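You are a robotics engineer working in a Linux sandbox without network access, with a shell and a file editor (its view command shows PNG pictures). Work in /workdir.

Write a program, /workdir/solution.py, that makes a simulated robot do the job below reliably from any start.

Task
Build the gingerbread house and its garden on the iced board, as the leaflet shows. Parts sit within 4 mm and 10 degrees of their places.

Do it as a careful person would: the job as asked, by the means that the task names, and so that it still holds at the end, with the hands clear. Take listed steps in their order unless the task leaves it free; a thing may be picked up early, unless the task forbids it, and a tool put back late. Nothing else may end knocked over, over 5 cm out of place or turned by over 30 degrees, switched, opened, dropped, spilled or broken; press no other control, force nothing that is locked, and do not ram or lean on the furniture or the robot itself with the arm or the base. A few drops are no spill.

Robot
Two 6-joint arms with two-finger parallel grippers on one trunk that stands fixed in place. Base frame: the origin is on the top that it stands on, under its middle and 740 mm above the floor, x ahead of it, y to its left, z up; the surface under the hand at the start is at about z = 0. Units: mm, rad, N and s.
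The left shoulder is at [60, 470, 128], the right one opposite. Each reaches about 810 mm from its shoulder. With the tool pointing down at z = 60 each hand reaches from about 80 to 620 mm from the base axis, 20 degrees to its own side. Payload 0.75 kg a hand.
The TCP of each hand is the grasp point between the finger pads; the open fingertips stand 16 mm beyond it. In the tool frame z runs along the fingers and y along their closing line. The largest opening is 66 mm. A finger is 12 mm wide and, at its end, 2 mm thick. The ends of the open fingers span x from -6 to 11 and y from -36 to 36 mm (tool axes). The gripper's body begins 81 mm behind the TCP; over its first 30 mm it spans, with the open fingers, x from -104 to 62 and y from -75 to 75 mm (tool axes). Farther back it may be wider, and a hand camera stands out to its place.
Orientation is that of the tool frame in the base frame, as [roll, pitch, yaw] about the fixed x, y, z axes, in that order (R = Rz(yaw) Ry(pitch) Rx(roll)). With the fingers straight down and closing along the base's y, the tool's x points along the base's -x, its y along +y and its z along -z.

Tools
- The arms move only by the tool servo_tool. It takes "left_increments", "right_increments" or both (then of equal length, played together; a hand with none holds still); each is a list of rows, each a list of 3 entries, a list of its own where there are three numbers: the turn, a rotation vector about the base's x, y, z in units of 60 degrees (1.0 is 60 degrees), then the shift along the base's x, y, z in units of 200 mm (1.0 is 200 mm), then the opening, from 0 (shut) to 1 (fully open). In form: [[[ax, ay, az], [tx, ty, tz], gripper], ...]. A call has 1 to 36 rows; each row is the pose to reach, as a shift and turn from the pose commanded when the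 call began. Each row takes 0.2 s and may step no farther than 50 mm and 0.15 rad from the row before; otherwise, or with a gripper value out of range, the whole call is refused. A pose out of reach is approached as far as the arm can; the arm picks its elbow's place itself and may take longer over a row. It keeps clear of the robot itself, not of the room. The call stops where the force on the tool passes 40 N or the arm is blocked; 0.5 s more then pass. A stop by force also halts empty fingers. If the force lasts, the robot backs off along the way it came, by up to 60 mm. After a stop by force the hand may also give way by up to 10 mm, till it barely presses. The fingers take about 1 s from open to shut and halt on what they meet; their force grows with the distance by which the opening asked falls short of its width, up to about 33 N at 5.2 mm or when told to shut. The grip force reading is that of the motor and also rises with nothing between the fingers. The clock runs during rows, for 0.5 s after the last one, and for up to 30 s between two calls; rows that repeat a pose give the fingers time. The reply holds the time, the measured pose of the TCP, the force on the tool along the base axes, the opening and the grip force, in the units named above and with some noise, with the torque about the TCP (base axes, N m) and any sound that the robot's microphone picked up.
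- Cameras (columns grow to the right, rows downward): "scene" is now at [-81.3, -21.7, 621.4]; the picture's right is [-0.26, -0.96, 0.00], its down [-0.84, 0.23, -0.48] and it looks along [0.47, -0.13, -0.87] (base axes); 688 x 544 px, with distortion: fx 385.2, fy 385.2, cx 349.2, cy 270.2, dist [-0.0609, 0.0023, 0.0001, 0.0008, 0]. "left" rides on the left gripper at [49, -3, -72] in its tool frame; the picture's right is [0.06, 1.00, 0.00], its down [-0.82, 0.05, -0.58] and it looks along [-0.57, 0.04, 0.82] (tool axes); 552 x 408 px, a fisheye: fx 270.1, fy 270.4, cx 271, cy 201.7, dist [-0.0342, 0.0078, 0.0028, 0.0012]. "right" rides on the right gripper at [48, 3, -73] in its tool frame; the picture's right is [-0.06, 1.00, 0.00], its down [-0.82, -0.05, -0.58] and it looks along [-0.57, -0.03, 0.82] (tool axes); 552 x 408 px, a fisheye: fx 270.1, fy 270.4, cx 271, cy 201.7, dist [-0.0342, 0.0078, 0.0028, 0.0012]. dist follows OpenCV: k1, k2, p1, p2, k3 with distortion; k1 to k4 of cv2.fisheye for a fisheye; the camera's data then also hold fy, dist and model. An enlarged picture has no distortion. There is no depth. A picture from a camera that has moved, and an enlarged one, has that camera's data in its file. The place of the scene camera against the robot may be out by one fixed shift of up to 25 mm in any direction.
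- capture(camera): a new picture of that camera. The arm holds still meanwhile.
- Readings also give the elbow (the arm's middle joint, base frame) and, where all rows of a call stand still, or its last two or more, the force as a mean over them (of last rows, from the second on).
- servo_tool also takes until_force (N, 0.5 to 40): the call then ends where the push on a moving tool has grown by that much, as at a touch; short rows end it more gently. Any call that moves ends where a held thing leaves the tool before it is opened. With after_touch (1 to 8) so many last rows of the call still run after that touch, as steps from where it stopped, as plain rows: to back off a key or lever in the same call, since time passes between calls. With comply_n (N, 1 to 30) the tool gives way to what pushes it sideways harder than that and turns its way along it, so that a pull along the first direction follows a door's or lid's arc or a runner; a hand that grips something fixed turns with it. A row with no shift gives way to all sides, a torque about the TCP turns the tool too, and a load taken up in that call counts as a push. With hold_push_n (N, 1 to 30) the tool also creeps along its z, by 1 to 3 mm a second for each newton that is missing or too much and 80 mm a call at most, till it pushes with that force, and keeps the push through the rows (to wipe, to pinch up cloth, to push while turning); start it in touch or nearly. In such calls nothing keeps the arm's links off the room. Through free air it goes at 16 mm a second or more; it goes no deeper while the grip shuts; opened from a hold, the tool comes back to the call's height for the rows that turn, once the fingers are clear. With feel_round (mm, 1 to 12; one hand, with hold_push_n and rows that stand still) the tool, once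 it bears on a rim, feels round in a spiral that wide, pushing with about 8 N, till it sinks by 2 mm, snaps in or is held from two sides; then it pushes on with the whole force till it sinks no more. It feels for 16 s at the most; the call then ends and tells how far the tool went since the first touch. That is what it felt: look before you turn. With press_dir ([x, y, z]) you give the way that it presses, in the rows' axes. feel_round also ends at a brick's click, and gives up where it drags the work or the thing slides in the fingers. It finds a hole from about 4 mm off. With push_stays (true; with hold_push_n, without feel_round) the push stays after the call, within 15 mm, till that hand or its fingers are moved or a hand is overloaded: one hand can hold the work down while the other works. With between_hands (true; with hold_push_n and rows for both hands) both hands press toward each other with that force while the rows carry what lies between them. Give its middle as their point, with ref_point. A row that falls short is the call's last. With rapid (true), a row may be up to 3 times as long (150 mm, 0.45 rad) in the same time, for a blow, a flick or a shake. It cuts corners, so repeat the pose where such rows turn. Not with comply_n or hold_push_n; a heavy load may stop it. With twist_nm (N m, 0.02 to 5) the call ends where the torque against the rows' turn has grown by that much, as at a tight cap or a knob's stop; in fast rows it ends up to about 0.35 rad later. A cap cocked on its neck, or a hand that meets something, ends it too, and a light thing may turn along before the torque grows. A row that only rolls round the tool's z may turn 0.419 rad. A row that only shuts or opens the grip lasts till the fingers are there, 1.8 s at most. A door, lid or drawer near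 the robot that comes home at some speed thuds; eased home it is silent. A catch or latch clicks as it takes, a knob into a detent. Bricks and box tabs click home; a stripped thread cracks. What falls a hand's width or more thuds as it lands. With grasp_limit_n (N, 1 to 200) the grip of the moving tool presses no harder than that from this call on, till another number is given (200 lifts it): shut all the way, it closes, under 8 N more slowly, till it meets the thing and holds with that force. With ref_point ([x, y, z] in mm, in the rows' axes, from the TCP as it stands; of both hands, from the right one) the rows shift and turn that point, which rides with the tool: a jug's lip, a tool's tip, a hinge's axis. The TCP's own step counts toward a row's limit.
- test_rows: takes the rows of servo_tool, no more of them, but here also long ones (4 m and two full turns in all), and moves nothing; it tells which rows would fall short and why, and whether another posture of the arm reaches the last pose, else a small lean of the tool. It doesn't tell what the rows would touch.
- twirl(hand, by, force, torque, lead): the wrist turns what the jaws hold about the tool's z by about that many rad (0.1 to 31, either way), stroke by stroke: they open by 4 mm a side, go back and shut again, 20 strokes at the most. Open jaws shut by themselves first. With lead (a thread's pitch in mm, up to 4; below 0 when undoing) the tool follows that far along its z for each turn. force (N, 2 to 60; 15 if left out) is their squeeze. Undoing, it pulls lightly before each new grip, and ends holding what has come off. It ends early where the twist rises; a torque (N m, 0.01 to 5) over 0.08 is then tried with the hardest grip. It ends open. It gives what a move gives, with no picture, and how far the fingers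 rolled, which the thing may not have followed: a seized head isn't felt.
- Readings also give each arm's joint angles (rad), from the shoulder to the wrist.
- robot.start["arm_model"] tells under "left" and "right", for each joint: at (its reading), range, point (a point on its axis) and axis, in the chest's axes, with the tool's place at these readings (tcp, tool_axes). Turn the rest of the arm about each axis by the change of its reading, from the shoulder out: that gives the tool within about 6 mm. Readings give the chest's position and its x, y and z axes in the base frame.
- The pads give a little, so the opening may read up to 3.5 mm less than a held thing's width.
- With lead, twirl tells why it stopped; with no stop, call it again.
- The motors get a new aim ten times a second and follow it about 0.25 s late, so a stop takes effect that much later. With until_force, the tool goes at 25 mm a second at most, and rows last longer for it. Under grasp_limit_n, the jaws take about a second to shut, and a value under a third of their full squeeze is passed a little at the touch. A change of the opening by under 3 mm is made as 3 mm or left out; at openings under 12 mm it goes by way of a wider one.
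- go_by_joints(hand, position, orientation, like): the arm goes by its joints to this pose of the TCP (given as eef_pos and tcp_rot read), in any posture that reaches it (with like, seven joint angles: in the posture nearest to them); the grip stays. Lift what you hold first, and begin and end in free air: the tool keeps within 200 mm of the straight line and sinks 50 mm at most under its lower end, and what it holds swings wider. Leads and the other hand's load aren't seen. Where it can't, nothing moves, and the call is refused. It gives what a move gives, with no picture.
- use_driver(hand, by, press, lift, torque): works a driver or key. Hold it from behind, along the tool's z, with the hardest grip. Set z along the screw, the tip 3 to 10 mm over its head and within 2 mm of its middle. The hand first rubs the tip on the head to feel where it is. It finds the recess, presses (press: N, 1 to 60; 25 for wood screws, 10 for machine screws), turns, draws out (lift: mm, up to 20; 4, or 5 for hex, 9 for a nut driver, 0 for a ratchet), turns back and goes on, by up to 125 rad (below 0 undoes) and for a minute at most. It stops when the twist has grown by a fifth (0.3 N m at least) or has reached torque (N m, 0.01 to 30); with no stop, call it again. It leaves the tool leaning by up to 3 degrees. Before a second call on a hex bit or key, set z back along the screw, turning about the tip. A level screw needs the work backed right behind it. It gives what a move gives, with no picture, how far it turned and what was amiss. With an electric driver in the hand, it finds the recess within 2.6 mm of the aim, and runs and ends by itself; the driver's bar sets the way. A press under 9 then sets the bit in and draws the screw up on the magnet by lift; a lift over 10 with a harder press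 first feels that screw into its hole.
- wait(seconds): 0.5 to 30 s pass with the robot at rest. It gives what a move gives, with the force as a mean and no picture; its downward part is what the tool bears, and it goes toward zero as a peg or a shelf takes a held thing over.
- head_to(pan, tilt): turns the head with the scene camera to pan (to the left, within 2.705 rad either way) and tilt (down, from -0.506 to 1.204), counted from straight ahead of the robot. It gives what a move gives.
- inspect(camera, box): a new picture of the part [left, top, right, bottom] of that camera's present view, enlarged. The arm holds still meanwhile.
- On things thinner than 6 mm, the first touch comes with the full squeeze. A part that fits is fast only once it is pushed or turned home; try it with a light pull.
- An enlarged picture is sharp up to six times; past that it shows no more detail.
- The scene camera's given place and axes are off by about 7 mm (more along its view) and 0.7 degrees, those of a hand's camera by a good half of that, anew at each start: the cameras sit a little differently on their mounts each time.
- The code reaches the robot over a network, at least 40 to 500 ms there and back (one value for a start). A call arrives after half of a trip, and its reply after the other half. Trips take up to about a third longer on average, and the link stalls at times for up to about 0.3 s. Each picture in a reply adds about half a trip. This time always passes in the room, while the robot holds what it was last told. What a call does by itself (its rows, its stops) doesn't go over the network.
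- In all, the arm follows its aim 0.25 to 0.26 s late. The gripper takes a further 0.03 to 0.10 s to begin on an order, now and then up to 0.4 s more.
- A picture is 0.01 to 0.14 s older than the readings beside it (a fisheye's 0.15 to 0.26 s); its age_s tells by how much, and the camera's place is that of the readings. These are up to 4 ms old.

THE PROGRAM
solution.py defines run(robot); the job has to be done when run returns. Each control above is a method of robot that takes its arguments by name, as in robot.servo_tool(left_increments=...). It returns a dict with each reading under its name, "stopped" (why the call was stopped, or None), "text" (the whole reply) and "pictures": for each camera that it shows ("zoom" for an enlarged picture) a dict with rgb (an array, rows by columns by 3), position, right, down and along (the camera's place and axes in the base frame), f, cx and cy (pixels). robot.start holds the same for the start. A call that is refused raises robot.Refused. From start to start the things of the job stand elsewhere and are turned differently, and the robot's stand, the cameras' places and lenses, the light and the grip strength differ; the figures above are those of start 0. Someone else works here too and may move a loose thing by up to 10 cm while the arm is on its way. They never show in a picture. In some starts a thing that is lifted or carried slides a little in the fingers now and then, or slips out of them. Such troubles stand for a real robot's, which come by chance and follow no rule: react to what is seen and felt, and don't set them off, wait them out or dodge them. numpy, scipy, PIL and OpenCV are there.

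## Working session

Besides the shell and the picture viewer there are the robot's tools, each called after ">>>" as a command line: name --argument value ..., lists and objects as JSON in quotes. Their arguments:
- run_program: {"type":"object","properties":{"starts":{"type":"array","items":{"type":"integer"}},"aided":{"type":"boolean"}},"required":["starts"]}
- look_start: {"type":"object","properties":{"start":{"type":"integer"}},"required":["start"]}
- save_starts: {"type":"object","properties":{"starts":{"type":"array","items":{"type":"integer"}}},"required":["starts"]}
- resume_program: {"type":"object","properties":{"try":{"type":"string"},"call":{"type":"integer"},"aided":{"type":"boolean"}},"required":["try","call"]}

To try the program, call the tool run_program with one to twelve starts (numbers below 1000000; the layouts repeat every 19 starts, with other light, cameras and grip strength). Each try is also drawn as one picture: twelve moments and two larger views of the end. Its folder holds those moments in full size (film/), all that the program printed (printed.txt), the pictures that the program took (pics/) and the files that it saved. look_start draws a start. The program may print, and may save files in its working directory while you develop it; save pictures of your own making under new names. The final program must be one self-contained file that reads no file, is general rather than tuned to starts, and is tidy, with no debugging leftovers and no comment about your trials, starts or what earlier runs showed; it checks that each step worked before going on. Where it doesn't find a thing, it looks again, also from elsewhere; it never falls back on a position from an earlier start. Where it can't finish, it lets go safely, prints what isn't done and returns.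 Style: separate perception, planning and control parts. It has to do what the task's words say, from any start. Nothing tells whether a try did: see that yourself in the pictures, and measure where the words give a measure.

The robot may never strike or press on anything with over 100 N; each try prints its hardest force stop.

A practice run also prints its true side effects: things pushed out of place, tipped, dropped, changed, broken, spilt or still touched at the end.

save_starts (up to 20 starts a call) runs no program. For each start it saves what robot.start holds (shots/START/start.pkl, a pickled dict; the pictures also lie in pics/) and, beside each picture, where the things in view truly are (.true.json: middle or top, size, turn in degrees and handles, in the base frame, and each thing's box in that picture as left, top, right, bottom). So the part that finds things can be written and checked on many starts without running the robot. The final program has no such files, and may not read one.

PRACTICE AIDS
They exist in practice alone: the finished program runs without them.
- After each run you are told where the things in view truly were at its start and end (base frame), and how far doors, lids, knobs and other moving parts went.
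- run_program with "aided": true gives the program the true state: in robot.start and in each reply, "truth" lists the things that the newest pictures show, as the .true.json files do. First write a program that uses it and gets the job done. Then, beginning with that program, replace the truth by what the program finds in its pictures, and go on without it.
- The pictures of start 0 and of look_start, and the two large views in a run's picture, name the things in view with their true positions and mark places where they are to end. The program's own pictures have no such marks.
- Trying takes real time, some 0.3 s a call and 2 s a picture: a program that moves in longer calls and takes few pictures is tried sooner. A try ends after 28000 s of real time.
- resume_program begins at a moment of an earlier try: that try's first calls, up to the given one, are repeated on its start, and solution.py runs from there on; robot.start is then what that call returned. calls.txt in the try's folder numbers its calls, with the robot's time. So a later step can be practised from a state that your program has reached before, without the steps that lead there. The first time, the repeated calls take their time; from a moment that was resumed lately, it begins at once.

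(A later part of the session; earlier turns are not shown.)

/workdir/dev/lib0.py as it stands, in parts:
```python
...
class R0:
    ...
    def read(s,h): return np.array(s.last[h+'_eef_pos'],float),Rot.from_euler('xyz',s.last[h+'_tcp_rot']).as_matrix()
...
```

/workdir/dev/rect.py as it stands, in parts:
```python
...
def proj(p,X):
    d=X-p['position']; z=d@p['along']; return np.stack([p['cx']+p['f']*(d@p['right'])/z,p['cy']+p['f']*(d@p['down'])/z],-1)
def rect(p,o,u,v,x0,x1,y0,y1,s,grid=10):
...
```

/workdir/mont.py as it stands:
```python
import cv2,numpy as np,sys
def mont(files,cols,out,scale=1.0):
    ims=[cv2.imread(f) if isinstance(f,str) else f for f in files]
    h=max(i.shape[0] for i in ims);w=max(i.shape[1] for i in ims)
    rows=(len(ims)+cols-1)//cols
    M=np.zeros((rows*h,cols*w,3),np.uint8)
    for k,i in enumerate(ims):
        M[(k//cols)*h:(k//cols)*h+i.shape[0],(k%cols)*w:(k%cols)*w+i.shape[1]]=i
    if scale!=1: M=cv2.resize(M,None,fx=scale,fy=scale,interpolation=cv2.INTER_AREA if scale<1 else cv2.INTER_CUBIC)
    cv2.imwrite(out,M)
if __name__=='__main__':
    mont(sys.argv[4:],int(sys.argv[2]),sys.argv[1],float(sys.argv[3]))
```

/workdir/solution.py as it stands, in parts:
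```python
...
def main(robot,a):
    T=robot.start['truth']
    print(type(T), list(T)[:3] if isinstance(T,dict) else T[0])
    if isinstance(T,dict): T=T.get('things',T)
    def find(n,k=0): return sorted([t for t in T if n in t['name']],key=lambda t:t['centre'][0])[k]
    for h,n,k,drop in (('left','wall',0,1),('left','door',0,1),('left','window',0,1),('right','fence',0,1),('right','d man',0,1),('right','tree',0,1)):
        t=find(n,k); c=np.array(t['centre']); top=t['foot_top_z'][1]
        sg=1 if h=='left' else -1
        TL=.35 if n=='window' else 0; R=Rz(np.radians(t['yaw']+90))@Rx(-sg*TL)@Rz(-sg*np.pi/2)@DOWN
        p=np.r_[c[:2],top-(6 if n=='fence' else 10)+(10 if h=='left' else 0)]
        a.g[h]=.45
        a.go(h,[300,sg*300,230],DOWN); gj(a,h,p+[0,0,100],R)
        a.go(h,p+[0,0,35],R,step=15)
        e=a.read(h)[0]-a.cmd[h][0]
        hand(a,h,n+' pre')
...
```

View /workdir/v/a.png

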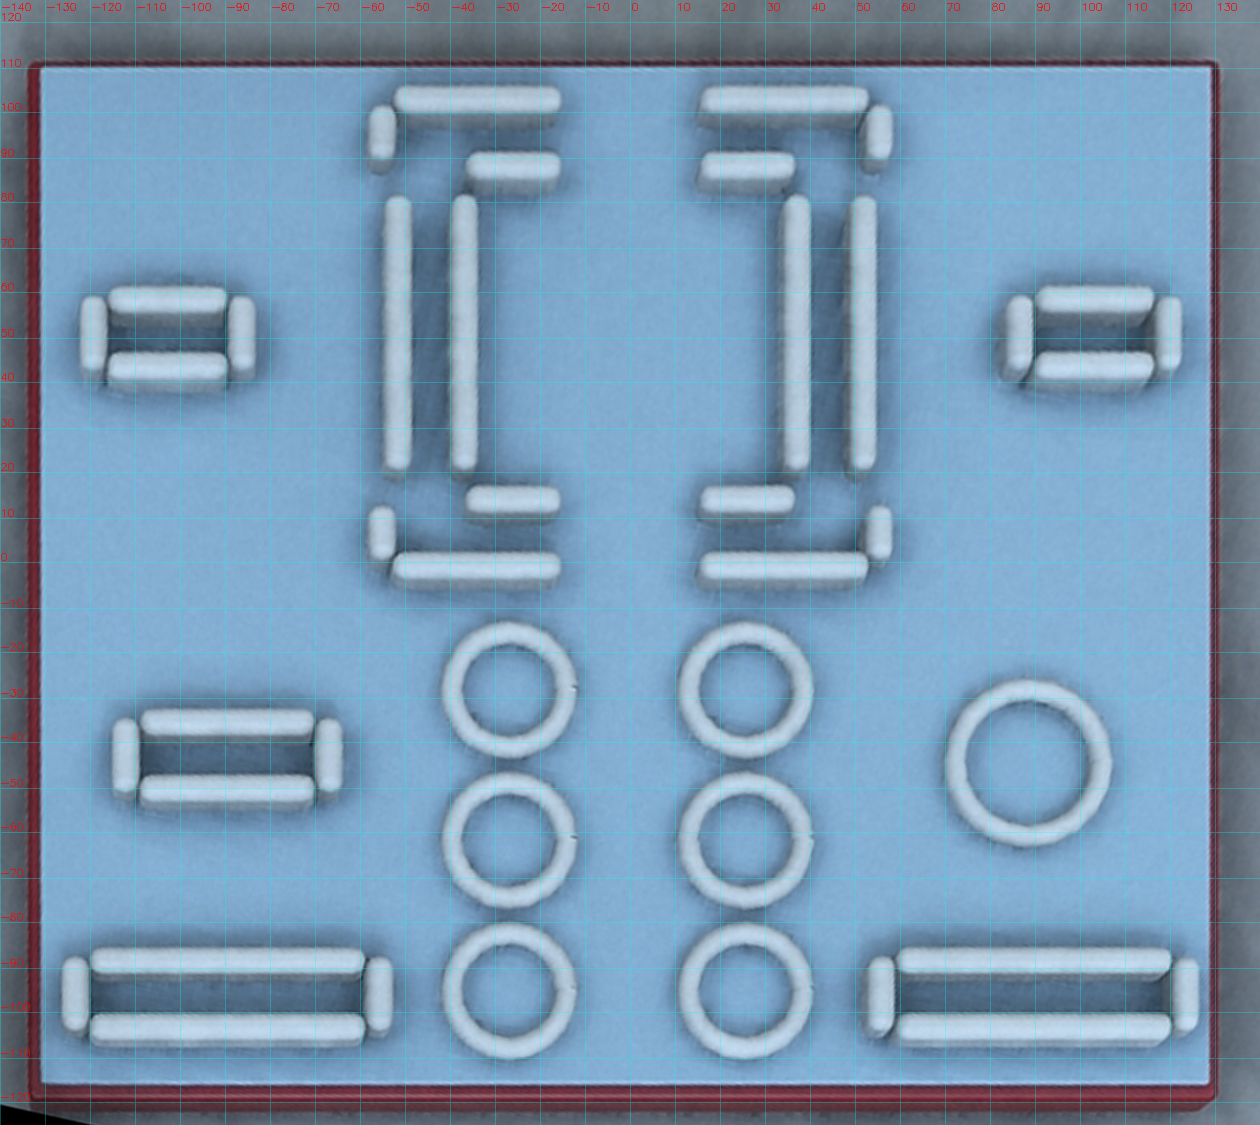

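```bash
cd /workdir/dev; python3 - <<'E'
import pickle,json,numpy as np
np.set_printoptions(suppress=True,linewidth=220,precision=2)
def ch(im):
    l=np.log(im.astype(np.float32)+6); return np.stack([l[...,0]-l[...,1],l[...,2]-l[...,1]],-1)
for s in range(0,19,2):
    st=pickle.load(open(f'../shots/{s}/start.pkl','rb'))
    o=''
    for c in ('scene','left','right'):
        im=st['pictures'][c]['rgb']; C=ch(im); mx=im.max(2)
        m=(mx>90)&(np.abs(C).max(2)<.3); w=np.median(C[m],0); W=np.median(mx[m])
        C=C-w; o+=f' |{c[0]} wb{w} W{W:.0f} blk{np.percentile(mx[mx>12],[8,20])}'
        if c=='scene':
            T=json.load(open(f'../shots/{s}/pics/000_{c}.true.json'))['things']
            for nm in ('board','roof','red gum'):
                b=[t for t in T if nm in t['name']][0]['box']; P=C[b[1]:b[3],b[0]:b[2]].reshape(-1,2)
                k={'board':P[:,1]-P[:,0]>.15,'roof':P[:,1]<-.45,'red gum':P[:,0]>.8}[nm]
                if k.sum(): o+=f' {nm}{np.median(P[k],0)}'
            for nm,k in (('grn',C[...,0]<-.6),('yel',(C[...,1]<-1.3)&(C[...,0]<.25))): o+=f' {nm}{np.median(C[k],0)}'
    print(s,o)
for f in ('004','006'):
  L=pickle.load(open(f'../runs/{f}_start2/log.pkl','rb'))
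  for cam in ('scene','left'):
    o=[]
    for n,k,r,c in L:
        if n=='inspect' and k['camera']==cam:
            im=r['pictures']['zoom']['rgb']; C=ch(im); mx=im.max(2); m=(mx>90)&(np.abs(C).max(2)<.3); o.append(np.r_[np.median(C[m],0),np.median(mx[m])])
    print(f,cam,np.array(o).T)
E
```

```text
0  |s wb[-0.05  0.02] W158 blk[42. 69.] board[-0.16  0.1 ] roof[ 0.47 -0.49] red gum[1.12 0.07] grn[-0.79 -0.56] yel[ 0.18 -1.42] |l wb[-0.01  0.01] W166 blk[28. 37.] |r wb[-0.06  0.02] W162 blk[31. 41.]
2  |s wb[-0.1   0.08] W156 blk[51. 77.] board[-0.16  0.1 ] roof[ 0.47 -0.48] red gum[1.13 0.1 ] grn[-0.77 -0.54] yel[ 0.17 -1.44] |l wb[-0.04  0.02] W166 blk[31. 39.] |r wb[-0.05  0.03] W168 blk[29. 36.]
4  |s wb[ 0.03 -0.02] W163 blk[42. 70.] board[-0.15  0.1 ] roof[ 0.47 -0.49] red gum[1.15 0.09] grn[-0.72  0.66] yel[ 0.17 -1.46] |l wb[-0.03 -0.01] W180 blk[32. 41.] |r wb[-0.06  0.03] W154 blk[29. 38.]
6  |s wb[-0.04  0.02] W159 blk[48. 80.] board[-0.16  0.1 ] roof[ 0.47 -0.47] red gum[1.08 0.1 ] grn[-0.67  0.67] yel[ 0.16 -1.41] |l wb[-0.04  0.03] W189 blk[33. 44.] |r wb[-0.05  0.02] W152 blk[26. 34.]
8  |s wb[-0.02 -0.03] W161 blk[42. 67.] board[-0.16  0.1 ] roof[ 0.47 -0.48] red gum[1.11 0.09] grn[-0.8  -0.57] yel[ 0.17 -1.44] |l wb[-0.05  0.02] W150 blk[25. 33.] |r wb[-0.01  0.  ] W153 blk[27. 36.]
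10  |s wb[-0.05  0.  ] W155 blk[41. 67.] board[-0.15  0.09] roof[ 0.47 -0.49] red gum[1.13 0.1 ] grn[-0.73 -0.5 ] yel[ 0.17 -1.4 ] |l wb[-0.03  0.02] W165 blk[28. 37.] |r wb[-0.03 -0.01] W157 blk[28. 37.]
12  |s wb[-0.04  0.02] W176 blk[52. 84.] board[-0.16  0.1 ] roof[ 0.47 -0.48] red gum[1.11 0.1 ] grn[-0.79 -0.56] yel[ 0.16 -1.42] |l wb[-0.03  0.02] W172 blk[28. 37.] |r wb[-0.03  0.03] W178 blk[35. 45.]
14  |s wb[-0.03  0.01] W140 blk[46. 79.] board[-0.16  0.1 ] roof[ 0.47 -0.49] red gum[1.14 0.09] grn[-0.73  0.65] yel[ 0.17 -1.46] |l wb[-0.06  0.01] W186 blk[32. 43.] |r wb[-0.05  0.05] W159 blk[30. 40.]
16  |s wb[-0.03  0.  ] W164 blk[43. 73.] board[-0.16  0.1 ] roof[ 0.47 -0.49] red gum[1.14 0.08] grn[-0.76 -0.46] yel[ 0.17 -1.44] |l wb[-0.02  0.  ] W175 blk[32. 43.] |r wb[-0.03  0.  ] W156 blk[27. 37.]
18  |s wb[ 0.02 -0.02] W167 blk[42. 71.] board[-0.16  0.1 ] roof[ 0.47 -0.49] red gum[1.11 0.09] grn[-0.82 -0.58] yel[ 0.17 -1.46] |l wb[-0.06  0.04] W171 blk[29. 42.] |r wb[-0.04  0.01] W160 blk[29. 38.]
004 scene [[ -0.11  -0.26  -0.27  -0.25  -0.26  -0.26  -0.18  -0.11  -0.1   -0.11  -0.11  -0.11]
 [  0.09   0.18   0.19   0.18   0.18   0.18   0.14   0.08   0.08   0.08   0.08   0.08]
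 [155.   196.   193.   177.   177.   181.   159.   137.   132.   133.   133.   133.  ]]
004 left []
006 scene [[ -0.1   -0.1   -0.1   -0.1   -0.1   -0.1   -0.1   -0.1   -0.1   -0.1   -0.1   -0.1 ]
 [  0.08   0.08   0.08   0.08   0.08   0.08   0.08   0.08   0.08   0.08   0.08   0.08]
 [185.   188.   178.   179.   179.   181.   178.   177.   178.   179.   179.   180.  ]]
006 left [[ -0.03  -0.03  -0.03  -0.02  -0.02  -0.03  -0.03  -0.03  -0.03]
 [  0.01   0.01   0.01   0.01   0.     0.01   0.01   0.01   0.01]
 [156.   159.   158.   160.   159.   149.   140.   147.   170.  ]]
```

```bash
mkdir -p /workdir/src; cd /workdir/src; cat > 00_head.py <<'E'
"""Build the gingerbread house and its garden on the iced board.

The file has five parts: geometry and shapes, perception, planning, control, and the job itself.
Lengths are in mm and angles in rad. A pose is a 4 x 4 matrix, and a twist is a shift followed by a turn.
"""
import itertools
from collections import namedtuple

import cv2
import numpy as np
from scipy.spatial import ConvexHull
from scipy.spatial.transform import Rotation


# ======================================================================================================================
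# Geometry
# ======================================================================================================================

DEG = np.pi / 180
UP = np.array([0.0, 0.0, 1.0])


def shift(x=0.0, y=0.0, z=0.0):
    pose = np.eye(4)
    pose[:3, 3] = x, y, z
    return pose


def turn(x=0.0, y=0.0, z=0.0):
    """The pose of a rotation vector."""
    pose = np.eye(4)
    pose[:3, :3] = cv2.Rodrigues(np.array([x, y, z], float))[0]
    return pose


def from_twist(twist):
    return shift(*twist[:3]) @ turn(*twist[3:])


def to_twist(pose):
    return np.r_[pose[:3, 3], Rotation.from_matrix(pose[:3, :3]).as_rotvec()]


def inverse(pose):
    result = np.eye(4)
    result[:3, :3] = pose[:3, :3].T
    result[:3, 3] = -pose[:3, :3].T @ pose[:3, 3]
    return result


def between(start, end):
    """The twist, in the axes of start, that leads to end."""
    return to_twist(inverse(start) @ end)


def blend(start, end, share):
    return start @ from_twist(share * between(start, end))


def apply(pose, points):
    return np.asarray(points) @ pose[:3, :3].T + pose[:3, 3]


def unit(vectors):
    return vectors / np.maximum(np.linalg.norm(vectors, axis=-1, keepdims=True), 1e-9)


def yaw_of(pose):
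    return np.arctan2(pose[1, 0], pose[0, 0])


def spread(shifts, turns):
    """The covariance of a twist from its standard deviations in mm and degrees."""
    return np.diag(np.r_[np.broadcast_to(shifts, 3), np.broadcast_to(turns, 3) * DEG] ** 2)


def carry_twist(pose):
    """The matrix that re-expresses a twist of a frame as one of the frame at the given pose in it."""
    back = pose[:3, :3].T
    return np.block([[back, -back @ np.cross(np.eye(3), pose[:3, 3])], [np.zeros((3, 3)), back]])


class Shape:
    """A rigid thing as a union of coloured convex solids, each given by the points that span it."""

    def __init__(self, solids, trim=()):
        solids, self.bulk = [*solids, *trim], len(solids)
        self.points = np.concatenate([points for points, _ in solids])
        self.colours = np.array([colour for _, colour in solids])
        self.centres = np.array([points.mean(0) for points, _ in solids])
        self.radii = np.array([np.linalg.norm(points - points.mean(0), axis=1).max() for points, _ in solids])
        self.planes, edges, first = [], [], 0
        for index, (points, _) in enumerate(solids):
            hull = ConvexHull(points)
            self.planes.append(np.unique(hull.equations.round(4), axis=0))
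            for face, corner in itertools.product(range(len(hull.simplices)), range(3)):
                other = hull.neighbors[face, corner]
                if other > face and hull.equations[face, :3] @ hull.equations[other, :3] < 0.9999:
                    a, b = np.delete(hull.simplices[face], corner)
                    cuts = int(np.linalg.norm(points[a] - points[b]) / 8) + 1
                    edges += [(index, first + a, first + b, k / cuts, (k + 1) / cuts,
                               *hull.equations[face], *hull.equations[other]) for k in range(cuts)]
            first += len(points)
        edges = np.array(edges)
        self.edge_solid, self.edge_points = edges[:, 0].astype(int), edges[:, 1:3].astype(int)
        self.edge_span, self.edge_faces = edges[:, 3:5], edges[:, 5:].reshape(-1, 2, 4)
        self.low, self.high = self.points.min(0), self.points.max(0)
        self.centre, self.radius = (self.low + self.high) / 2, np.linalg.norm(self.high - self.low) / 2

    def along_edges(self, edges, shares):
        a, b = self.points[self.edge_points[edges, 0]], self.points[self.edge_points[edges, 1]]
        return a + (b - a) * shares[:, None]

    def cast(self, eye, rays):
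        """The distance along each unit ray to the first solid that it meets, and that solid's colour."""
        depths, colours = np.full(len(rays), np.inf), np.full(len(rays), -1)
        offsets = self.centres - eye
        near = (offsets ** 2).sum(1)[:, None] - np.maximum(offsets @ rays.T, 0) ** 2 < self.radii[:, None] ** 2
        for index in np.flatnonzero(near.any(1)):
            chosen, planes = np.flatnonzero(near[index]), self.planes[index]
            slopes = rays[chosen] @ planes[:, :3].T + 1e-12
            crossings = -(planes[:, :3] @ eye + planes[:, 3]) / slopes
            enter = np.where(slopes < 0, crossings, -np.inf).max(1)
            leave = np.where(slopes > 0, crossings, np.inf).min(1)
            hit = (enter < leave) & (enter > 0) & (enter < depths[chosen])
            depths[chosen[hit]], colours[chosen[hit]] = enter[hit], self.colours[index]
        return depths, colours

    def clearance(self, points):
        """How far each point lies outside the solids, the trim left out."""
        return np.min([(points @ planes[:, :3].T + planes[:, 3]).max(1) for planes in self.planes[:self.bulk]], axis=0)
E
cat > 10_shapes.py <<'E'


# ======================================================================================================================
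# Shapes of the things. Each stands on its origin, with x along its width, y to its back and z up.
# ======================================================================================================================

WHITE, BLUE, BROWN, WOOD, RED, YELLOW, GREEN, BLACK = range(8)
THICKNESS = 6.0
SIDES = (-1, 1)


def box(xs, ys, zs, colour):
    return np.array(list(itertools.product(xs, ys, zs)), float), colour


def rounded_box(xs, ys, zs, radius, colour):
    middle = np.mean([xs, ys, zs], axis=1)
    half = np.maximum(np.ptp([xs, ys, zs], axis=1) / 2 - radius, 0.01)
    corner = unit(np.array([[2, 0, 0], [0, 2, 0], [0, 0, 2], [1, 1, 0], [1, 0, 1], [0, 1, 1], [1, 1, 1]], float))
    signs = np.array(list(itertools.product(SIDES, repeat=3)))
    return (middle + signs[:, None] * (half + radius * corner)).reshape(-1, 3), colour


def turned(profile, colour):
    """A solid of revolution from (radius, z) pairs."""
    angles = np.arange(20) * np.pi / 10
    return np.array([(r * np.cos(a), r * np.sin(a), z) for r, z in profile for a in angles]), colour


def slab(outline, colour, ys=(-THICKNESS / 2, THICKNESS / 2)):
    return np.array([(x, y, z) for x, z in outline for y in ys], float), colour


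def mirror(outline):
    return [(-x, z) for x, z in outline]


def biscuit(middles=(), pairs=()):
    """An upright biscuit from the right halves of convex outlines on its middle line and from paired outlines."""
    outlines = [half + mirror(half) for half in middles] + list(pairs) + [mirror(outline) for outline in pairs]
    return [slab(outline, BROWN) for outline in outlines]


def stroke(start, end, width):
    start, end = np.array(start, float), np.array(end, float)
    across = unit(end - start)[::-1] * (-width / 2, width / 2)
    return [start + across, end + across, end - across, start - across]


def icing(outlines, colour=WHITE):
    """Icing on both faces of an upright biscuit, mirrored where it lies beside the middle line."""
    outlines = [*outlines, *(mirror(outline) for outline in outlines if min(x for x, _ in outline) > -3)]
    return [slab(outline, colour, (side * THICKNESS / 2, side * (THICKNESS / 2 + 0.6)))
            for outline in outlines for side in SIDES]


def square(x, z, size):
    return [(x + i * size / 2, z + j * size / 2) for i, j in itertools.product(SIDES, SIDES)]


def ring(x, y, z, radius, tube):
    angles, section = np.arange(17) * np.pi / 8, np.arange(8) * np.pi / 4
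    radii = radius + tube * np.cos(section)
    loops = [np.c_[x + radii * np.cos(a), y + radii * np.sin(a), z + tube * np.sin(section)] for a in angles]
    return [(np.r_[a, b], WHITE) for a, b in zip(loops, loops[1:])]


def board_layout():
    """The middles of the seats on the board."""
    return dict(top=12.0, house=51.0, wall=44.5, gable=44.5, tree=(102.5, 51.0), man=(-89.5, -43.0),
                fence=(89.5, -96.0), snowman=(89.0, -43.0), path=(26.3, -27.0, 33.5))


def board_solids():
    seats = board_layout()
    top, house, wall, gable = (seats[name] for name in ("top", "house", "wall", "gable"))
    width, beside = 6.0, 7.4

    def bead(x, y, length, lengthwise):
        half = np.array([length, width])[::1 if lengthwise else -1] / 2
        return rounded_box((x - half[0], x + half[0]), (y - half[1], y + half[1]), (top - 1.0, top + 10.0), 2.8, WHITE)

    def socket(x, y, length):
        return [solid for side in SIDES for solid in (bead(x, y + side * beside, length, True),
                                                      bead(x + side * (length / 2 + 3.2), y, 17.5, False))]

    beads = socket(*seats["man"], 38.5)
    rings = ring(*seats["snowman"], top + 2.0, 16.0, 2.3)
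    for side in SIDES:
        beads += socket(side * seats["tree"][0], seats["tree"][1], 26.5)
        beads += socket(side * seats["fence"][0], seats["fence"][1], 61.0)
        for end in SIDES:
            beads += [bead(side * 34.0, house + end * (gable + beside), 37.0, True),
                      bead(side * 26.0, house + end * (gable - beside), 21.0, True),
                      bead(side * 55.2, house + end * gable, 12.5, False),
                      bead(side * wall + end * beside, house, 61.0, False)]
        x, y, pitch = seats["path"]
        for row in range(3):
            rings += ring(side * x, y - row * pitch, top + 2.0, 12.8, 2.3)
    glaze = box(np.multiply(SIDES, 130.0), np.multiply(SIDES, 113.0), (top - 1, top), BLUE)
    return [rounded_box((-132, 132), (-115, 115), (0, top - 0.5), 1.5, RED), glaze, *beads], rings


def gable_solids(door):
    apex, foot, shoulder, eave, notch = (0, 104.0), (49.5, 0), (49.5, 32.0), (69.5, 41.0), (66.0, 48.0)
    hook = [eave, (74.0, 46.0), (71.0, 51.0), notch]
    lines = [stroke((0, 96.0), (58.0, 46.5), 2.2)]
    if not door:
        return (biscuit([[foot, shoulder], [shoulder, eave, notch, apex]], [hook]),
                icing(lines + [square(20.0, 29.0, 19.0)]))
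    half, spring = 13.5, 33.0
    arch = [(np.cos(a), np.sin(a)) for a in np.arange(4) * np.pi / 6]
    inner = [(half * c, spring + half * s) for c, s in arch]
    piping = [((half + 2.8) * c, spring + (half + 2.8) * s) for c, s in arch]
    slope = [(x, apex[1] + (notch[1] - apex[1]) * x / notch[0]) for x, _ in inner]
    pairs = [hook, [(half, 0), foot, shoulder, inner[0]], [inner[0], shoulder, eave, notch, slope[0]]]
    pairs += [inner[k:k + 2] + slope[k:k + 2] for k in range(3)]
    lines += [stroke(a, b, 1.8) for a, b in zip([(piping[0][0], 9.0)] + piping, piping)]
    return biscuit(pairs=pairs), icing(lines + [square(0, 67.5, 17.5)])


def wall_solids():
    half = 38.5
    return biscuit([[(half, 0), (half, 60.0)]]), icing([square(17.0, 32.0, 19.0)])


def tree_solids():
    trunk, low, middle, high = 11.8, 13.5, 33.0, 53.0
    tiers = [[(trunk, 0), (trunk, low)], [(25.0, low), (11.5, middle)], [(19.5, middle), (9.0, high)],
             [(13.5, high), (0, 80.0)]]
    garlands = [((0, 17.0), (18.0, 20.0)), ((0, 25.0), (11.0, 28.0)), ((0, 37.0), (14.0, 40.0)),
                ((0, 45.0), (8.0, 48.0)), ((0, 56.5), (9.0, 59.5))]
    return biscuit(tiers), icing([stroke(a, b, 1.6) for a, b in garlands], GREEN)


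def man_solids():
    waist, chest, arm, reach, head = (11.0, 26.5), 46.5, 39.0, 19.0, 57.0
    quarter = [(np.cos(a), np.sin(a)) for a in np.arange(-3, 4) * np.pi / 6]
    middles = [[(0, 17.0), waist, (waist[0], chest)], [(reach + 5.7 * c, arm + 5.7 * s) for c, s in quarter],
               [(11.5 * c, head + 11.5 * s) for c, s in quarter]]
    leg = [(3.0, 0), (18.0, 0), waist, (0, 17.0)]
    return biscuit(middles, [leg]), icing([stroke((19.0, arm - 4.0), (19.0, arm + 4.0), 1.8)])


def fence_solids():
    half, rail, shoulder, top, pitch, width = 29.0, 20.0, 32.0, 38.0, 16.0, 5.0
    xs = (pitch / 2, pitch * 3 / 2)
    pickets = [[(x - width, rail), (x + width, rail), (x + width, shoulder), (x, top), (x - width, shoulder)]
               for x in xs]
    lines = [stroke((x, 12.0), (x, 32.0), 1.8) for x in xs] + [stroke((0, 16.0), (27.0, 16.0), 1.8)]
    return biscuit([[(half, 0), (half, rail)]], pickets), icing(lines)


def roof_solids():
    knob = turned([(9.0, THICKNESS), (9.0, 15.0), (7.5, 19.0), (5.5, 20.0)], RED)
    return [box(np.multiply(SIDES, 41.0), np.multiply(SIDES, 59.0), (0, THICKNESS), BROWN), knob], []


def chimney_solids():
    half, deep, notch, top = 15.0, 10.0, 12.5, 35.0
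    leg = [(half, 0), (half, top), (0, top), (0, notch)]
    cap = rounded_box(np.multiply(SIDES, 17.0), np.multiply(SIDES, 12.0), (top, 40.0), 2, WHITE)
    return [slab(leg, BROWN, (-deep, deep)), slab(mirror(leg), BROWN, (-deep, deep)), cap], []


def snowman_solids():
    neck, brim = 21.0, 37.0
    return [turned([(10.0, 0), (12.5, 4.0), (12.5, 16.0), (9.0, neck)], WHITE),
            turned([(10.3, neck), (10.3, 24.0)], RED), turned([(9.5, neck), (9.5, brim)], WHITE),
            turned([(10.0, brim), (10.0, 39.0)], BLACK), turned([(6.2, brim), (6.2, 48.0)], BLACK)], []


def gumdrop_solids(colour):
    return [turned([(9.0, 0), (9.0, 7.0), (7.8, 13.0), (5.5, 17.0)], colour)], []


def rack_layout():
    """The height of a rack's grooves, and their spacing."""
    return 10.0, 42.0


def rack_solids(grooves):
    floor, pitch = rack_layout()
    xs = np.multiply(SIDES, 55.0 if grooves == 4 else 35.0)
    ys = (np.arange(grooves) - (grooves - 1) / 2) * pitch
    base = box(xs, (ys[0] - 12.0, ys[-1] + 12.0), (0, floor), WOOD)
    return [base] + [box(xs, (y + side * 4.5, y + side * 10.5), (floor, 20.0), WOOD) for y in ys for side in SIDES], []


SHAPES = {name: Shape(*solids) for name, solids in {
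    "board": board_solids(), "house rack": rack_solids(4), "garden rack": rack_solids(5),
    "window gable": gable_solids(False), "door gable": gable_solids(True), "wall": wall_solids(),
    "tree": tree_solids(), "man": man_solids(), "fence": fence_solids(), "roof": roof_solids(),
    "chimney": chimney_solids(), "snowman": snowman_solids(), "red gumdrop": gumdrop_solids(RED),
    "yellow gumdrop": gumdrop_solids(YELLOW), "green gumdrop": gumdrop_solids(GREEN)}.items()}
E
cat > 30_vision.py <<'E'


# ======================================================================================================================
# Perception: fitting the shapes to the edges in pictures
# ======================================================================================================================

# The look of each colour: log(red / green), log(blue / green) and darkness.
LOOKS = np.array([[0, 0, 0], [-0.16, 0.10, 0], [0.50, -0.56, 0], [0.20, -0.33, 0], [1.12, 0.09, 0],
                  [0.17, -1.44, 0], [-0.78, -0.55, 0], [0, 0.03, 0.6]], np.float32)
LOOK_SLACK = np.array([0.2, 0.13, 0.27, 0.2, 0.45, 0.5, 0.42, 0.25], np.float32)


class Frame:
    """A pose relative to a parent frame, with the covariance of its error and the shape that rides on it."""

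    def __init__(self, pose, doubt=None, shape=None, parent=None):
        self.pose, self.doubt, self.shape, self.parent = pose, doubt, shape, parent

    @property
    def world(self):
        return self.pose if self.parent is None else self.parent.world @ self.pose

    def rides_on(self, frame):
        return self is frame or (self.parent is not None and self.parent.rides_on(frame))

    def attach(self, parent):
        self.pose, self.parent = self.world if parent is None else inverse(parent.world) @ self.world, parent


def chroma(rgb):
    logs = np.log(rgb.astype(np.float32) + 6)
    return logs[..., ::2] - logs[..., 1:2]


def colour_cast(rgb):
    """The chroma of the pale, nearly grey things that fill most of a wide picture."""
    tints = chroma(rgb)
    return np.median(tints[(rgb.max(2) > 90) & (np.abs(tints).max(2) < 0.3)], axis=0)


class View:
    """An undistorted picture and the frame of the camera that took it."""

    def __init__(self, picture, camera, cast):
        self.camera, self.f, self.middle = camera, picture["f"], np.array([picture["cx"], picture["cy"]])
        self.rgb = picture["rgb"].astype(np.float32)
        self.size = np.array(self.rgb.shape[1::-1])
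        smooth = cv2.GaussianBlur(self.rgb, (0, 0), 0.7)
        tints, value = chroma(smooth) - cast, smooth.max(2)
        pale = np.clip(1.8 - np.linalg.norm(tints, axis=2) / 0.25, 0, 1)
        dark = np.clip((0.52 - value / max(np.percentile(value, 92), 130)) / 0.2, 0, 1) * pale
        self.looks = np.dstack([tints, dark * LOOKS[BLACK, 2]]).astype(np.float32)

    def project(self, points):
        """The pixels and depths of points of the world."""
        local = apply(inverse(self.camera.world), points)
        return self.middle + self.f * local[..., :2] / np.maximum(local[..., 2:], 1), local[..., 2]

    def rays(self, pixels):
        flat = (np.asarray(pixels, float) - self.middle) / self.f
        return unit(np.concatenate([flat, np.ones_like(flat[..., :1])], -1)) @ self.camera.world[:3, :3].T

    def on_level(self, pixels, height):
        eye, rays = self.camera.world[:3, 3], self.rays(pixels)
        return eye + rays * (height - eye[2]) / np.minimum(rays[..., 2:], -1e-3)

    def holds(self, pixels, margin=4):
        return ((pixels > margin) & (pixels < self.size - 1 - margin)).all(-1)

    def likeness(self, colour):
        return likeness(self.looks, colour)


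def likeness(looks, colours):
    return np.exp(-(((looks - LOOKS[colours]) ** 2).sum(-1) / LOOK_SLACK[colours] ** 2) ** 2 / 2)


def pick_up(image, pixels):
    """The image's values at pixels given as rows by columns by 2."""
    return cv2.remap(image, pixels.astype(np.float32), None, cv2.INTER_LINEAR, borderMode=cv2.BORDER_REPLICATE)


Outline = namedtuple("Outline", "view body edges shares points normals inside outside")


def first_hits(view, pixels, bodies):
    """The depth and colour of what the model shows at these pixels; the marble top counts as white."""
    eye, rays = view.camera.world[:3, 3], view.rays(pixels)
    depths, colours = np.full(len(rays), np.inf), np.full(len(rays), WHITE)
    for body in bodies:
        back = inverse(body.world)
        own_eye, own_rays = apply(back, eye), rays @ back[:3, :3].T
        offset = body.shape.centre - own_eye
        near = np.flatnonzero(offset @ offset - np.maximum(own_rays @ offset, 0) ** 2 < body.shape.radius ** 2)
        if len(near):
            depth, colour = body.shape.cast(own_eye, own_rays[near])
            closer = depth < depths[near]
            depths[near[closer]], colours[near[closer]] = depth[closer], colour[closer]
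    return depths, colours


def silhouette(view, body, spacing):
    """Evenly spaced points on the silhouettes of a body's solids, with their outward normals in the picture."""
    shape, pose, camera = body.shape, body.world, view.camera.world
    eye = apply(inverse(pose), camera[:3, 3])
    facing = shape.edge_faces @ np.r_[eye, 1]
    edges = np.flatnonzero(facing[:, 0] * facing[:, 1] < 0)
    ends = np.stack([shape.along_edges(edges, shape.edge_span[edges, k]) for k in (0, 1)], 1)
    pixels, depths = view.project(apply(pose, ends))
    lengths = np.linalg.norm(pixels[:, 0] - pixels[:, 1], axis=1) * ((depths > 15).all(1) & view.holds(pixels).any(1))
    totals = np.cumsum(lengths)
    marks = np.arange(spacing / 2, lengths.sum(), spacing)
    chosen = np.minimum(np.searchsorted(totals, marks), len(edges) - 1)
    edges, ends, part = edges[chosen], ends[chosen], (totals[chosen] - marks) / lengths[chosen]
    shares = shape.edge_span[edges, 0] * part + shape.edge_span[edges, 1] * (1 - part)
    planes = np.cross(ends[:, 0] - eye, ends[:, 1] - eye)
    planes *= np.sign(((eye - shape.centres[shape.edge_solid[edges]]) * planes).sum(1))[:, None]
    normals = unit(planes @ (camera[:3, :3].T @ pose[:3, :3])[:2].T)
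    return Outline(view, body, edges, shares, shape.along_edges(edges, shares), normals,
                   shape.colours[shape.edge_solid[edges]], np.full(len(edges), WHITE))


def narrow(outline, chosen):
    return Outline(outline.view, outline.body, *(values[chosen] for values in outline[2:]))


def outlines(view, targets, bodies, most=260):
    """For each target, the points of its outline that should show as a change of colour in the view."""
    found = []
    for body in targets:
        outline = silhouette(view, body, 4.0)
        if len(outline.edges) > 4 * most:
            outline = silhouette(view, body, len(outline.edges) / most)
        points = apply(body.world, outline.points)
        pixels = view.project(points)[0]
        ranges = np.linalg.norm(points - view.camera.world[:3, 3], axis=1)
        probes = pixels + np.array([-1.0, 1.0, 2.5])[:, None, None] * outline.normals
        depths, colours = (values.reshape(3, -1) for values in first_hits(view, probes.reshape(-1, 2), bodies))
        slack = 2 + 12 * ranges / view.f
        shows = (view.holds(pixels) & (colours[0] == outline.inside) & (colours[1] != outline.inside)
                 & (colours[1] == colours[2]) & (depths[1] > ranges - slack))
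        found.append(narrow(outline._replace(outside=colours[1]), shows))
    return found


def edge_scores(outline, inner, outer):
    """How well the looks on the two sides of candidate places match the outline's colours, from 0 to 1."""
    inside, outside = outline.inside[:, None], outline.outside[:, None]
    contrast = LOOKS[inside] - LOOKS[outside]
    step = np.clip(((inner - outer) * contrast).sum(-1) / (contrast ** 2).sum(-1), 0, 1.2)
    hidden = np.where((inside == BLACK) | (outside == BLACK), 0, np.maximum(inner[..., 2], outer[..., 2]))
    backdrop = np.maximum(likeness(outer, outside), 0.6 * (outside == WHITE))
    return step * likeness(inner, inside) * backdrop * (1 - hidden / LOOKS[BLACK, 2])


def find_edges(outline, reach):
    """Search along each normal. Gives the pixels of the edges and how sure each is."""
    view, count = outline.view, len(outline.edges)
    pixels = view.project(apply(outline.body.world, outline.points))[0]
    steps = np.arange(-reach - 2, reach + 3)
    looks = pick_up(view.looks, pixels[:, None] + steps[:, None] * outline.normals[:, None])
    scores = edge_scores(outline, looks[:, :-4], looks[:, 4:])
    best = (scores * (1 - 0.35 * (steps[2:-2] / reach) ** 2)).argmax(1)
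    sureness, offsets = scores[np.arange(count), best], steps[2:-2][best].astype(float)
    faint = (outline.inside <= BLUE) & (outline.outside <= BLUE)
    for _ in range(2):
        across = offsets[:, None] + np.linspace(-2, 2, 9)
        rgb = pick_up(view.rgb, pixels[:, None] + across[..., None] * outline.normals[:, None])
        rgb[faint] *= 100 / (rgb[faint].mean(-1, keepdims=True) + 1)
        change = rgb[:, :1] - rgb[:, -1:]
        share = np.clip(((rgb - rgb[:, -1:]) * change).sum(-1) / ((change ** 2).sum(-1) + 1), 0, 1)
        offsets += (share.sum(1) - 0.5) / 2 - 2
    found = pixels + offsets[:, None] * outline.normals
    return found, np.where((sureness > 0.25) & view.holds(found), np.minimum(sureness / 0.6, 1), 0)


def misfit(outline, found, free):
    """The distances in pixels from the outline to the found edges, and their slopes by the free frames' twists."""
    view = outline.view
    points = apply(outline.body.world, outline.points)
    pixels, depths = view.project(points)
    pull = np.c_[view.f * outline.normals, -((pixels - view.middle) * outline.normals).sum(1)] / depths[:, None]
    pull = pull @ view.camera.world[:3, :3].T
    slopes = np.zeros((len(points), 6 * len(free)))
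    for index, frame in enumerate(free):
        sign = outline.body.rides_on(frame) - view.camera.rides_on(frame)
        if sign:
            pose = frame.world
            slopes[:, 6 * index:6 * index + 6] = sign * np.c_[pull @ pose[:3, :3],
                                                              np.cross(points - pose[:3, 3], pull) @ pose[:3, :3]]
    return ((found - pixels) * outline.normals).sum(1), slopes


class Fit:
    """Moves the free frames so that the targets' outlines meet the edges in the views.

    sights pairs each view with its targets, and bodies lists all that can hide them or lie behind them.
    The frames' poses and doubts at the outset are the prior.
    """

    EDGE_NOISE = 1.5

    def __init__(self, free, sights, bodies):
        self.free, self.sights, self.bodies = free, sights, bodies
        self.priors = [(frame.pose, frame.doubt) for frame in free]
        self.prior_weight = np.zeros((6 * len(free),) * 2)
        for index, frame in enumerate(free):
            self.prior_weight[6 * index:6 * index + 6, 6 * index:6 * index + 6] = np.linalg.inv(frame.doubt)
        self.weight, self.matches = self.prior_weight, []

    def outlines(self):
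        found = [outline for view, targets in self.sights for outline in outlines(view, targets, self.bodies)]
        return [outline for outline in found if len(outline.edges)]

    def departure(self):
        return np.concatenate([between(pose, frame.pose) for frame, (pose, _) in zip(self.free, self.priors)])

    def step(self, matches, scale):
        self.weight, pull = self.prior_weight.copy(), -self.prior_weight @ self.departure()
        for outline, found, sureness in matches:
            errors, slopes = misfit(outline, found, self.free)
            weights = sureness / (1 + (errors / scale) ** 2) ** 2 / max(self.EDGE_NOISE, scale) ** 2
            self.weight += slopes.T @ (slopes * weights[:, None])
            pull += slopes.T @ (errors * weights)
        for frame, twist in zip(self.free, np.linalg.solve(self.weight, pull).reshape(-1, 6)):
            frame.pose = frame.pose @ from_twist(twist)

    def slide(self, reach):
        """Begin from the shift of each picture, of up to reach pixels, that matches its outlines best."""
        steps = np.linspace(-reach, reach, 25)
        shifts = np.stack(np.meshgrid(steps, steps), -1).reshape(-1, 2)
        gap, matches, found = max(2.0, reach / 10), [], self.outlines()
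        for view, _ in self.sights:
            own = [narrow(outline, slice(None, None, len(outline.edges) // 150 + 1))
                   for outline in found if outline.view is view]
            pixels = [view.project(apply(outline.body.world, outline.points))[0] for outline in own]
            totals = np.zeros(len(shifts))
            for outline, places in zip(own, pixels):
                places, across = places[:, None] + shifts, gap * outline.normals[:, None]
                totals += edge_scores(outline, pick_up(view.looks, places - across),
                                      pick_up(view.looks, places + across)).sum(0)
            best = shifts[(totals * (1 - 0.1 * (shifts ** 2).sum(1) / reach ** 2)).argmax()]
            matches += [(outline, places + best, np.ones(len(places))) for outline, places in zip(own, pixels)]
        for scale in (2 * reach, reach / 4, 3):
            self.step(matches, scale)
        return self

    def refine(self, reaches=(12, 8, 5, 3)):
        for reach in reaches:
            found = self.outlines()
            for _ in range(2):
                self.matches = [(outline, *find_edges(outline, reach)) for outline in found]
                for scale in (reach, reach / 2):
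                    self.step(self.matches, scale)
        return self

    def support(self, body, view=None):
        """How many of a body's outline points met an edge, and how many were looked for."""
        met = sought = 0
        for outline, found, sureness in self.matches:
            if outline.body is body and view in (None, outline.view):
                met += int(((np.abs(misfit(outline, found, [])[0]) < 1.5) & (sureness > 0)).sum())
                sought += len(found)
        return met, sought

    def accept(self):
        covariance = np.linalg.inv(self.weight)
        for index, frame in enumerate(self.free):
            frame.doubt = covariance[6 * index:6 * index + 6, 6 * index:6 * index + 6]

    def undo(self):
        for frame, (pose, doubt) in zip(self.free, self.priors):
            frame.pose, frame.doubt = pose, doubt
E
cd ../dev; cat > load.py <<'E'
import glob,pickle,json,sys,os,time
sys.path.append('/workdir')
from mont import mont
for _f in sorted(glob.glob('/workdir/src/[0-9]*.py')): exec(compile(open(_f).read(),_f,'exec'),globals())
np.set_printoptions(suppress=True,linewidth=220,precision=2)
def campose(p):
    T=np.eye(4); U,_,V=np.linalg.svd(np.c_[p['right'],p['down'],p['along']]); T[:3,:3]=U@V; T[:3,3]=p['position']; return T
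def draw(fit,view,s=1):
    im=cv2.resize(view.rgb[:,:,::-1].astype(np.uint8),None,fx=s,fy=s,interpolation=cv2.INTER_CUBIC)
    for o,found,w in fit.matches:
        if o.view is view:
            px=view.project(apply(o.body.world,o.points))[0]; e=misfit(o,found,[])[0]
            for p,ee,ww in zip(px,e,w):
                c=(0,255,0) if ww>0 and abs(ee)<1.5 else (0,160,255) if ww>0 else (255,0,255)
                q=(p+.5)*s-.5
                cv2.circle(im,(int(q[0]*8),int(q[1]*8)),8,c,-1,cv2.LINE_AA,3)
    return im
def truthpose(t):
    n=t['name'].replace('gingerbread ','').replace('iced cake ','').replace('sugar ','')
    return n,shift(t['centre'][0],t['centre'][1],t['foot_top_z'][0])@turn(z=t['yaw']*DEG)
E
python3 - <<'E'
import time;t=time.time()
from load import *
print(time.time()-t)
L=pickle.load(open('../runs/004_start2/log.pkl','rb'))
P=[r['pictures']['zoom'] for n,k,r,c in L if k.get('tag') in('board','boardtile')]
cast=colour_cast(L[0][2]['pictures']['scene']['rgb'])
cam=Frame(campose(P[0]),spread(20,1)); board=Frame(shift(194,-145,0)@turn(z=-93*DEG),spread(.3,.3),SHAPES['board'])
V=[View(p,cam,cast) for p in P]
t=time.time()
f=Fit([cam],[(V[0],[board])],[board]).slide(70); print(time.time()-t); f.refine(); print(time.time()-t,f.support(board),f.departure())
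a=draw(f,V[0]); f.sights=[(v,[board]) for v in V]; f.refine((8,5,3)); print(f.support(board),f.departure())
mont([a,draw(f,V[2])],2,'../v/a.png')
E
```

```text
0.929492712020874
0.02665996551513672
0.11380457878112793 (601, 803) [  2.99   8.94 -37.75   0.02  -0.01  -0.  ]
(3290, 5927) [  9.21   4.53 -39.69   0.01  -0.02  -0.  ]
```

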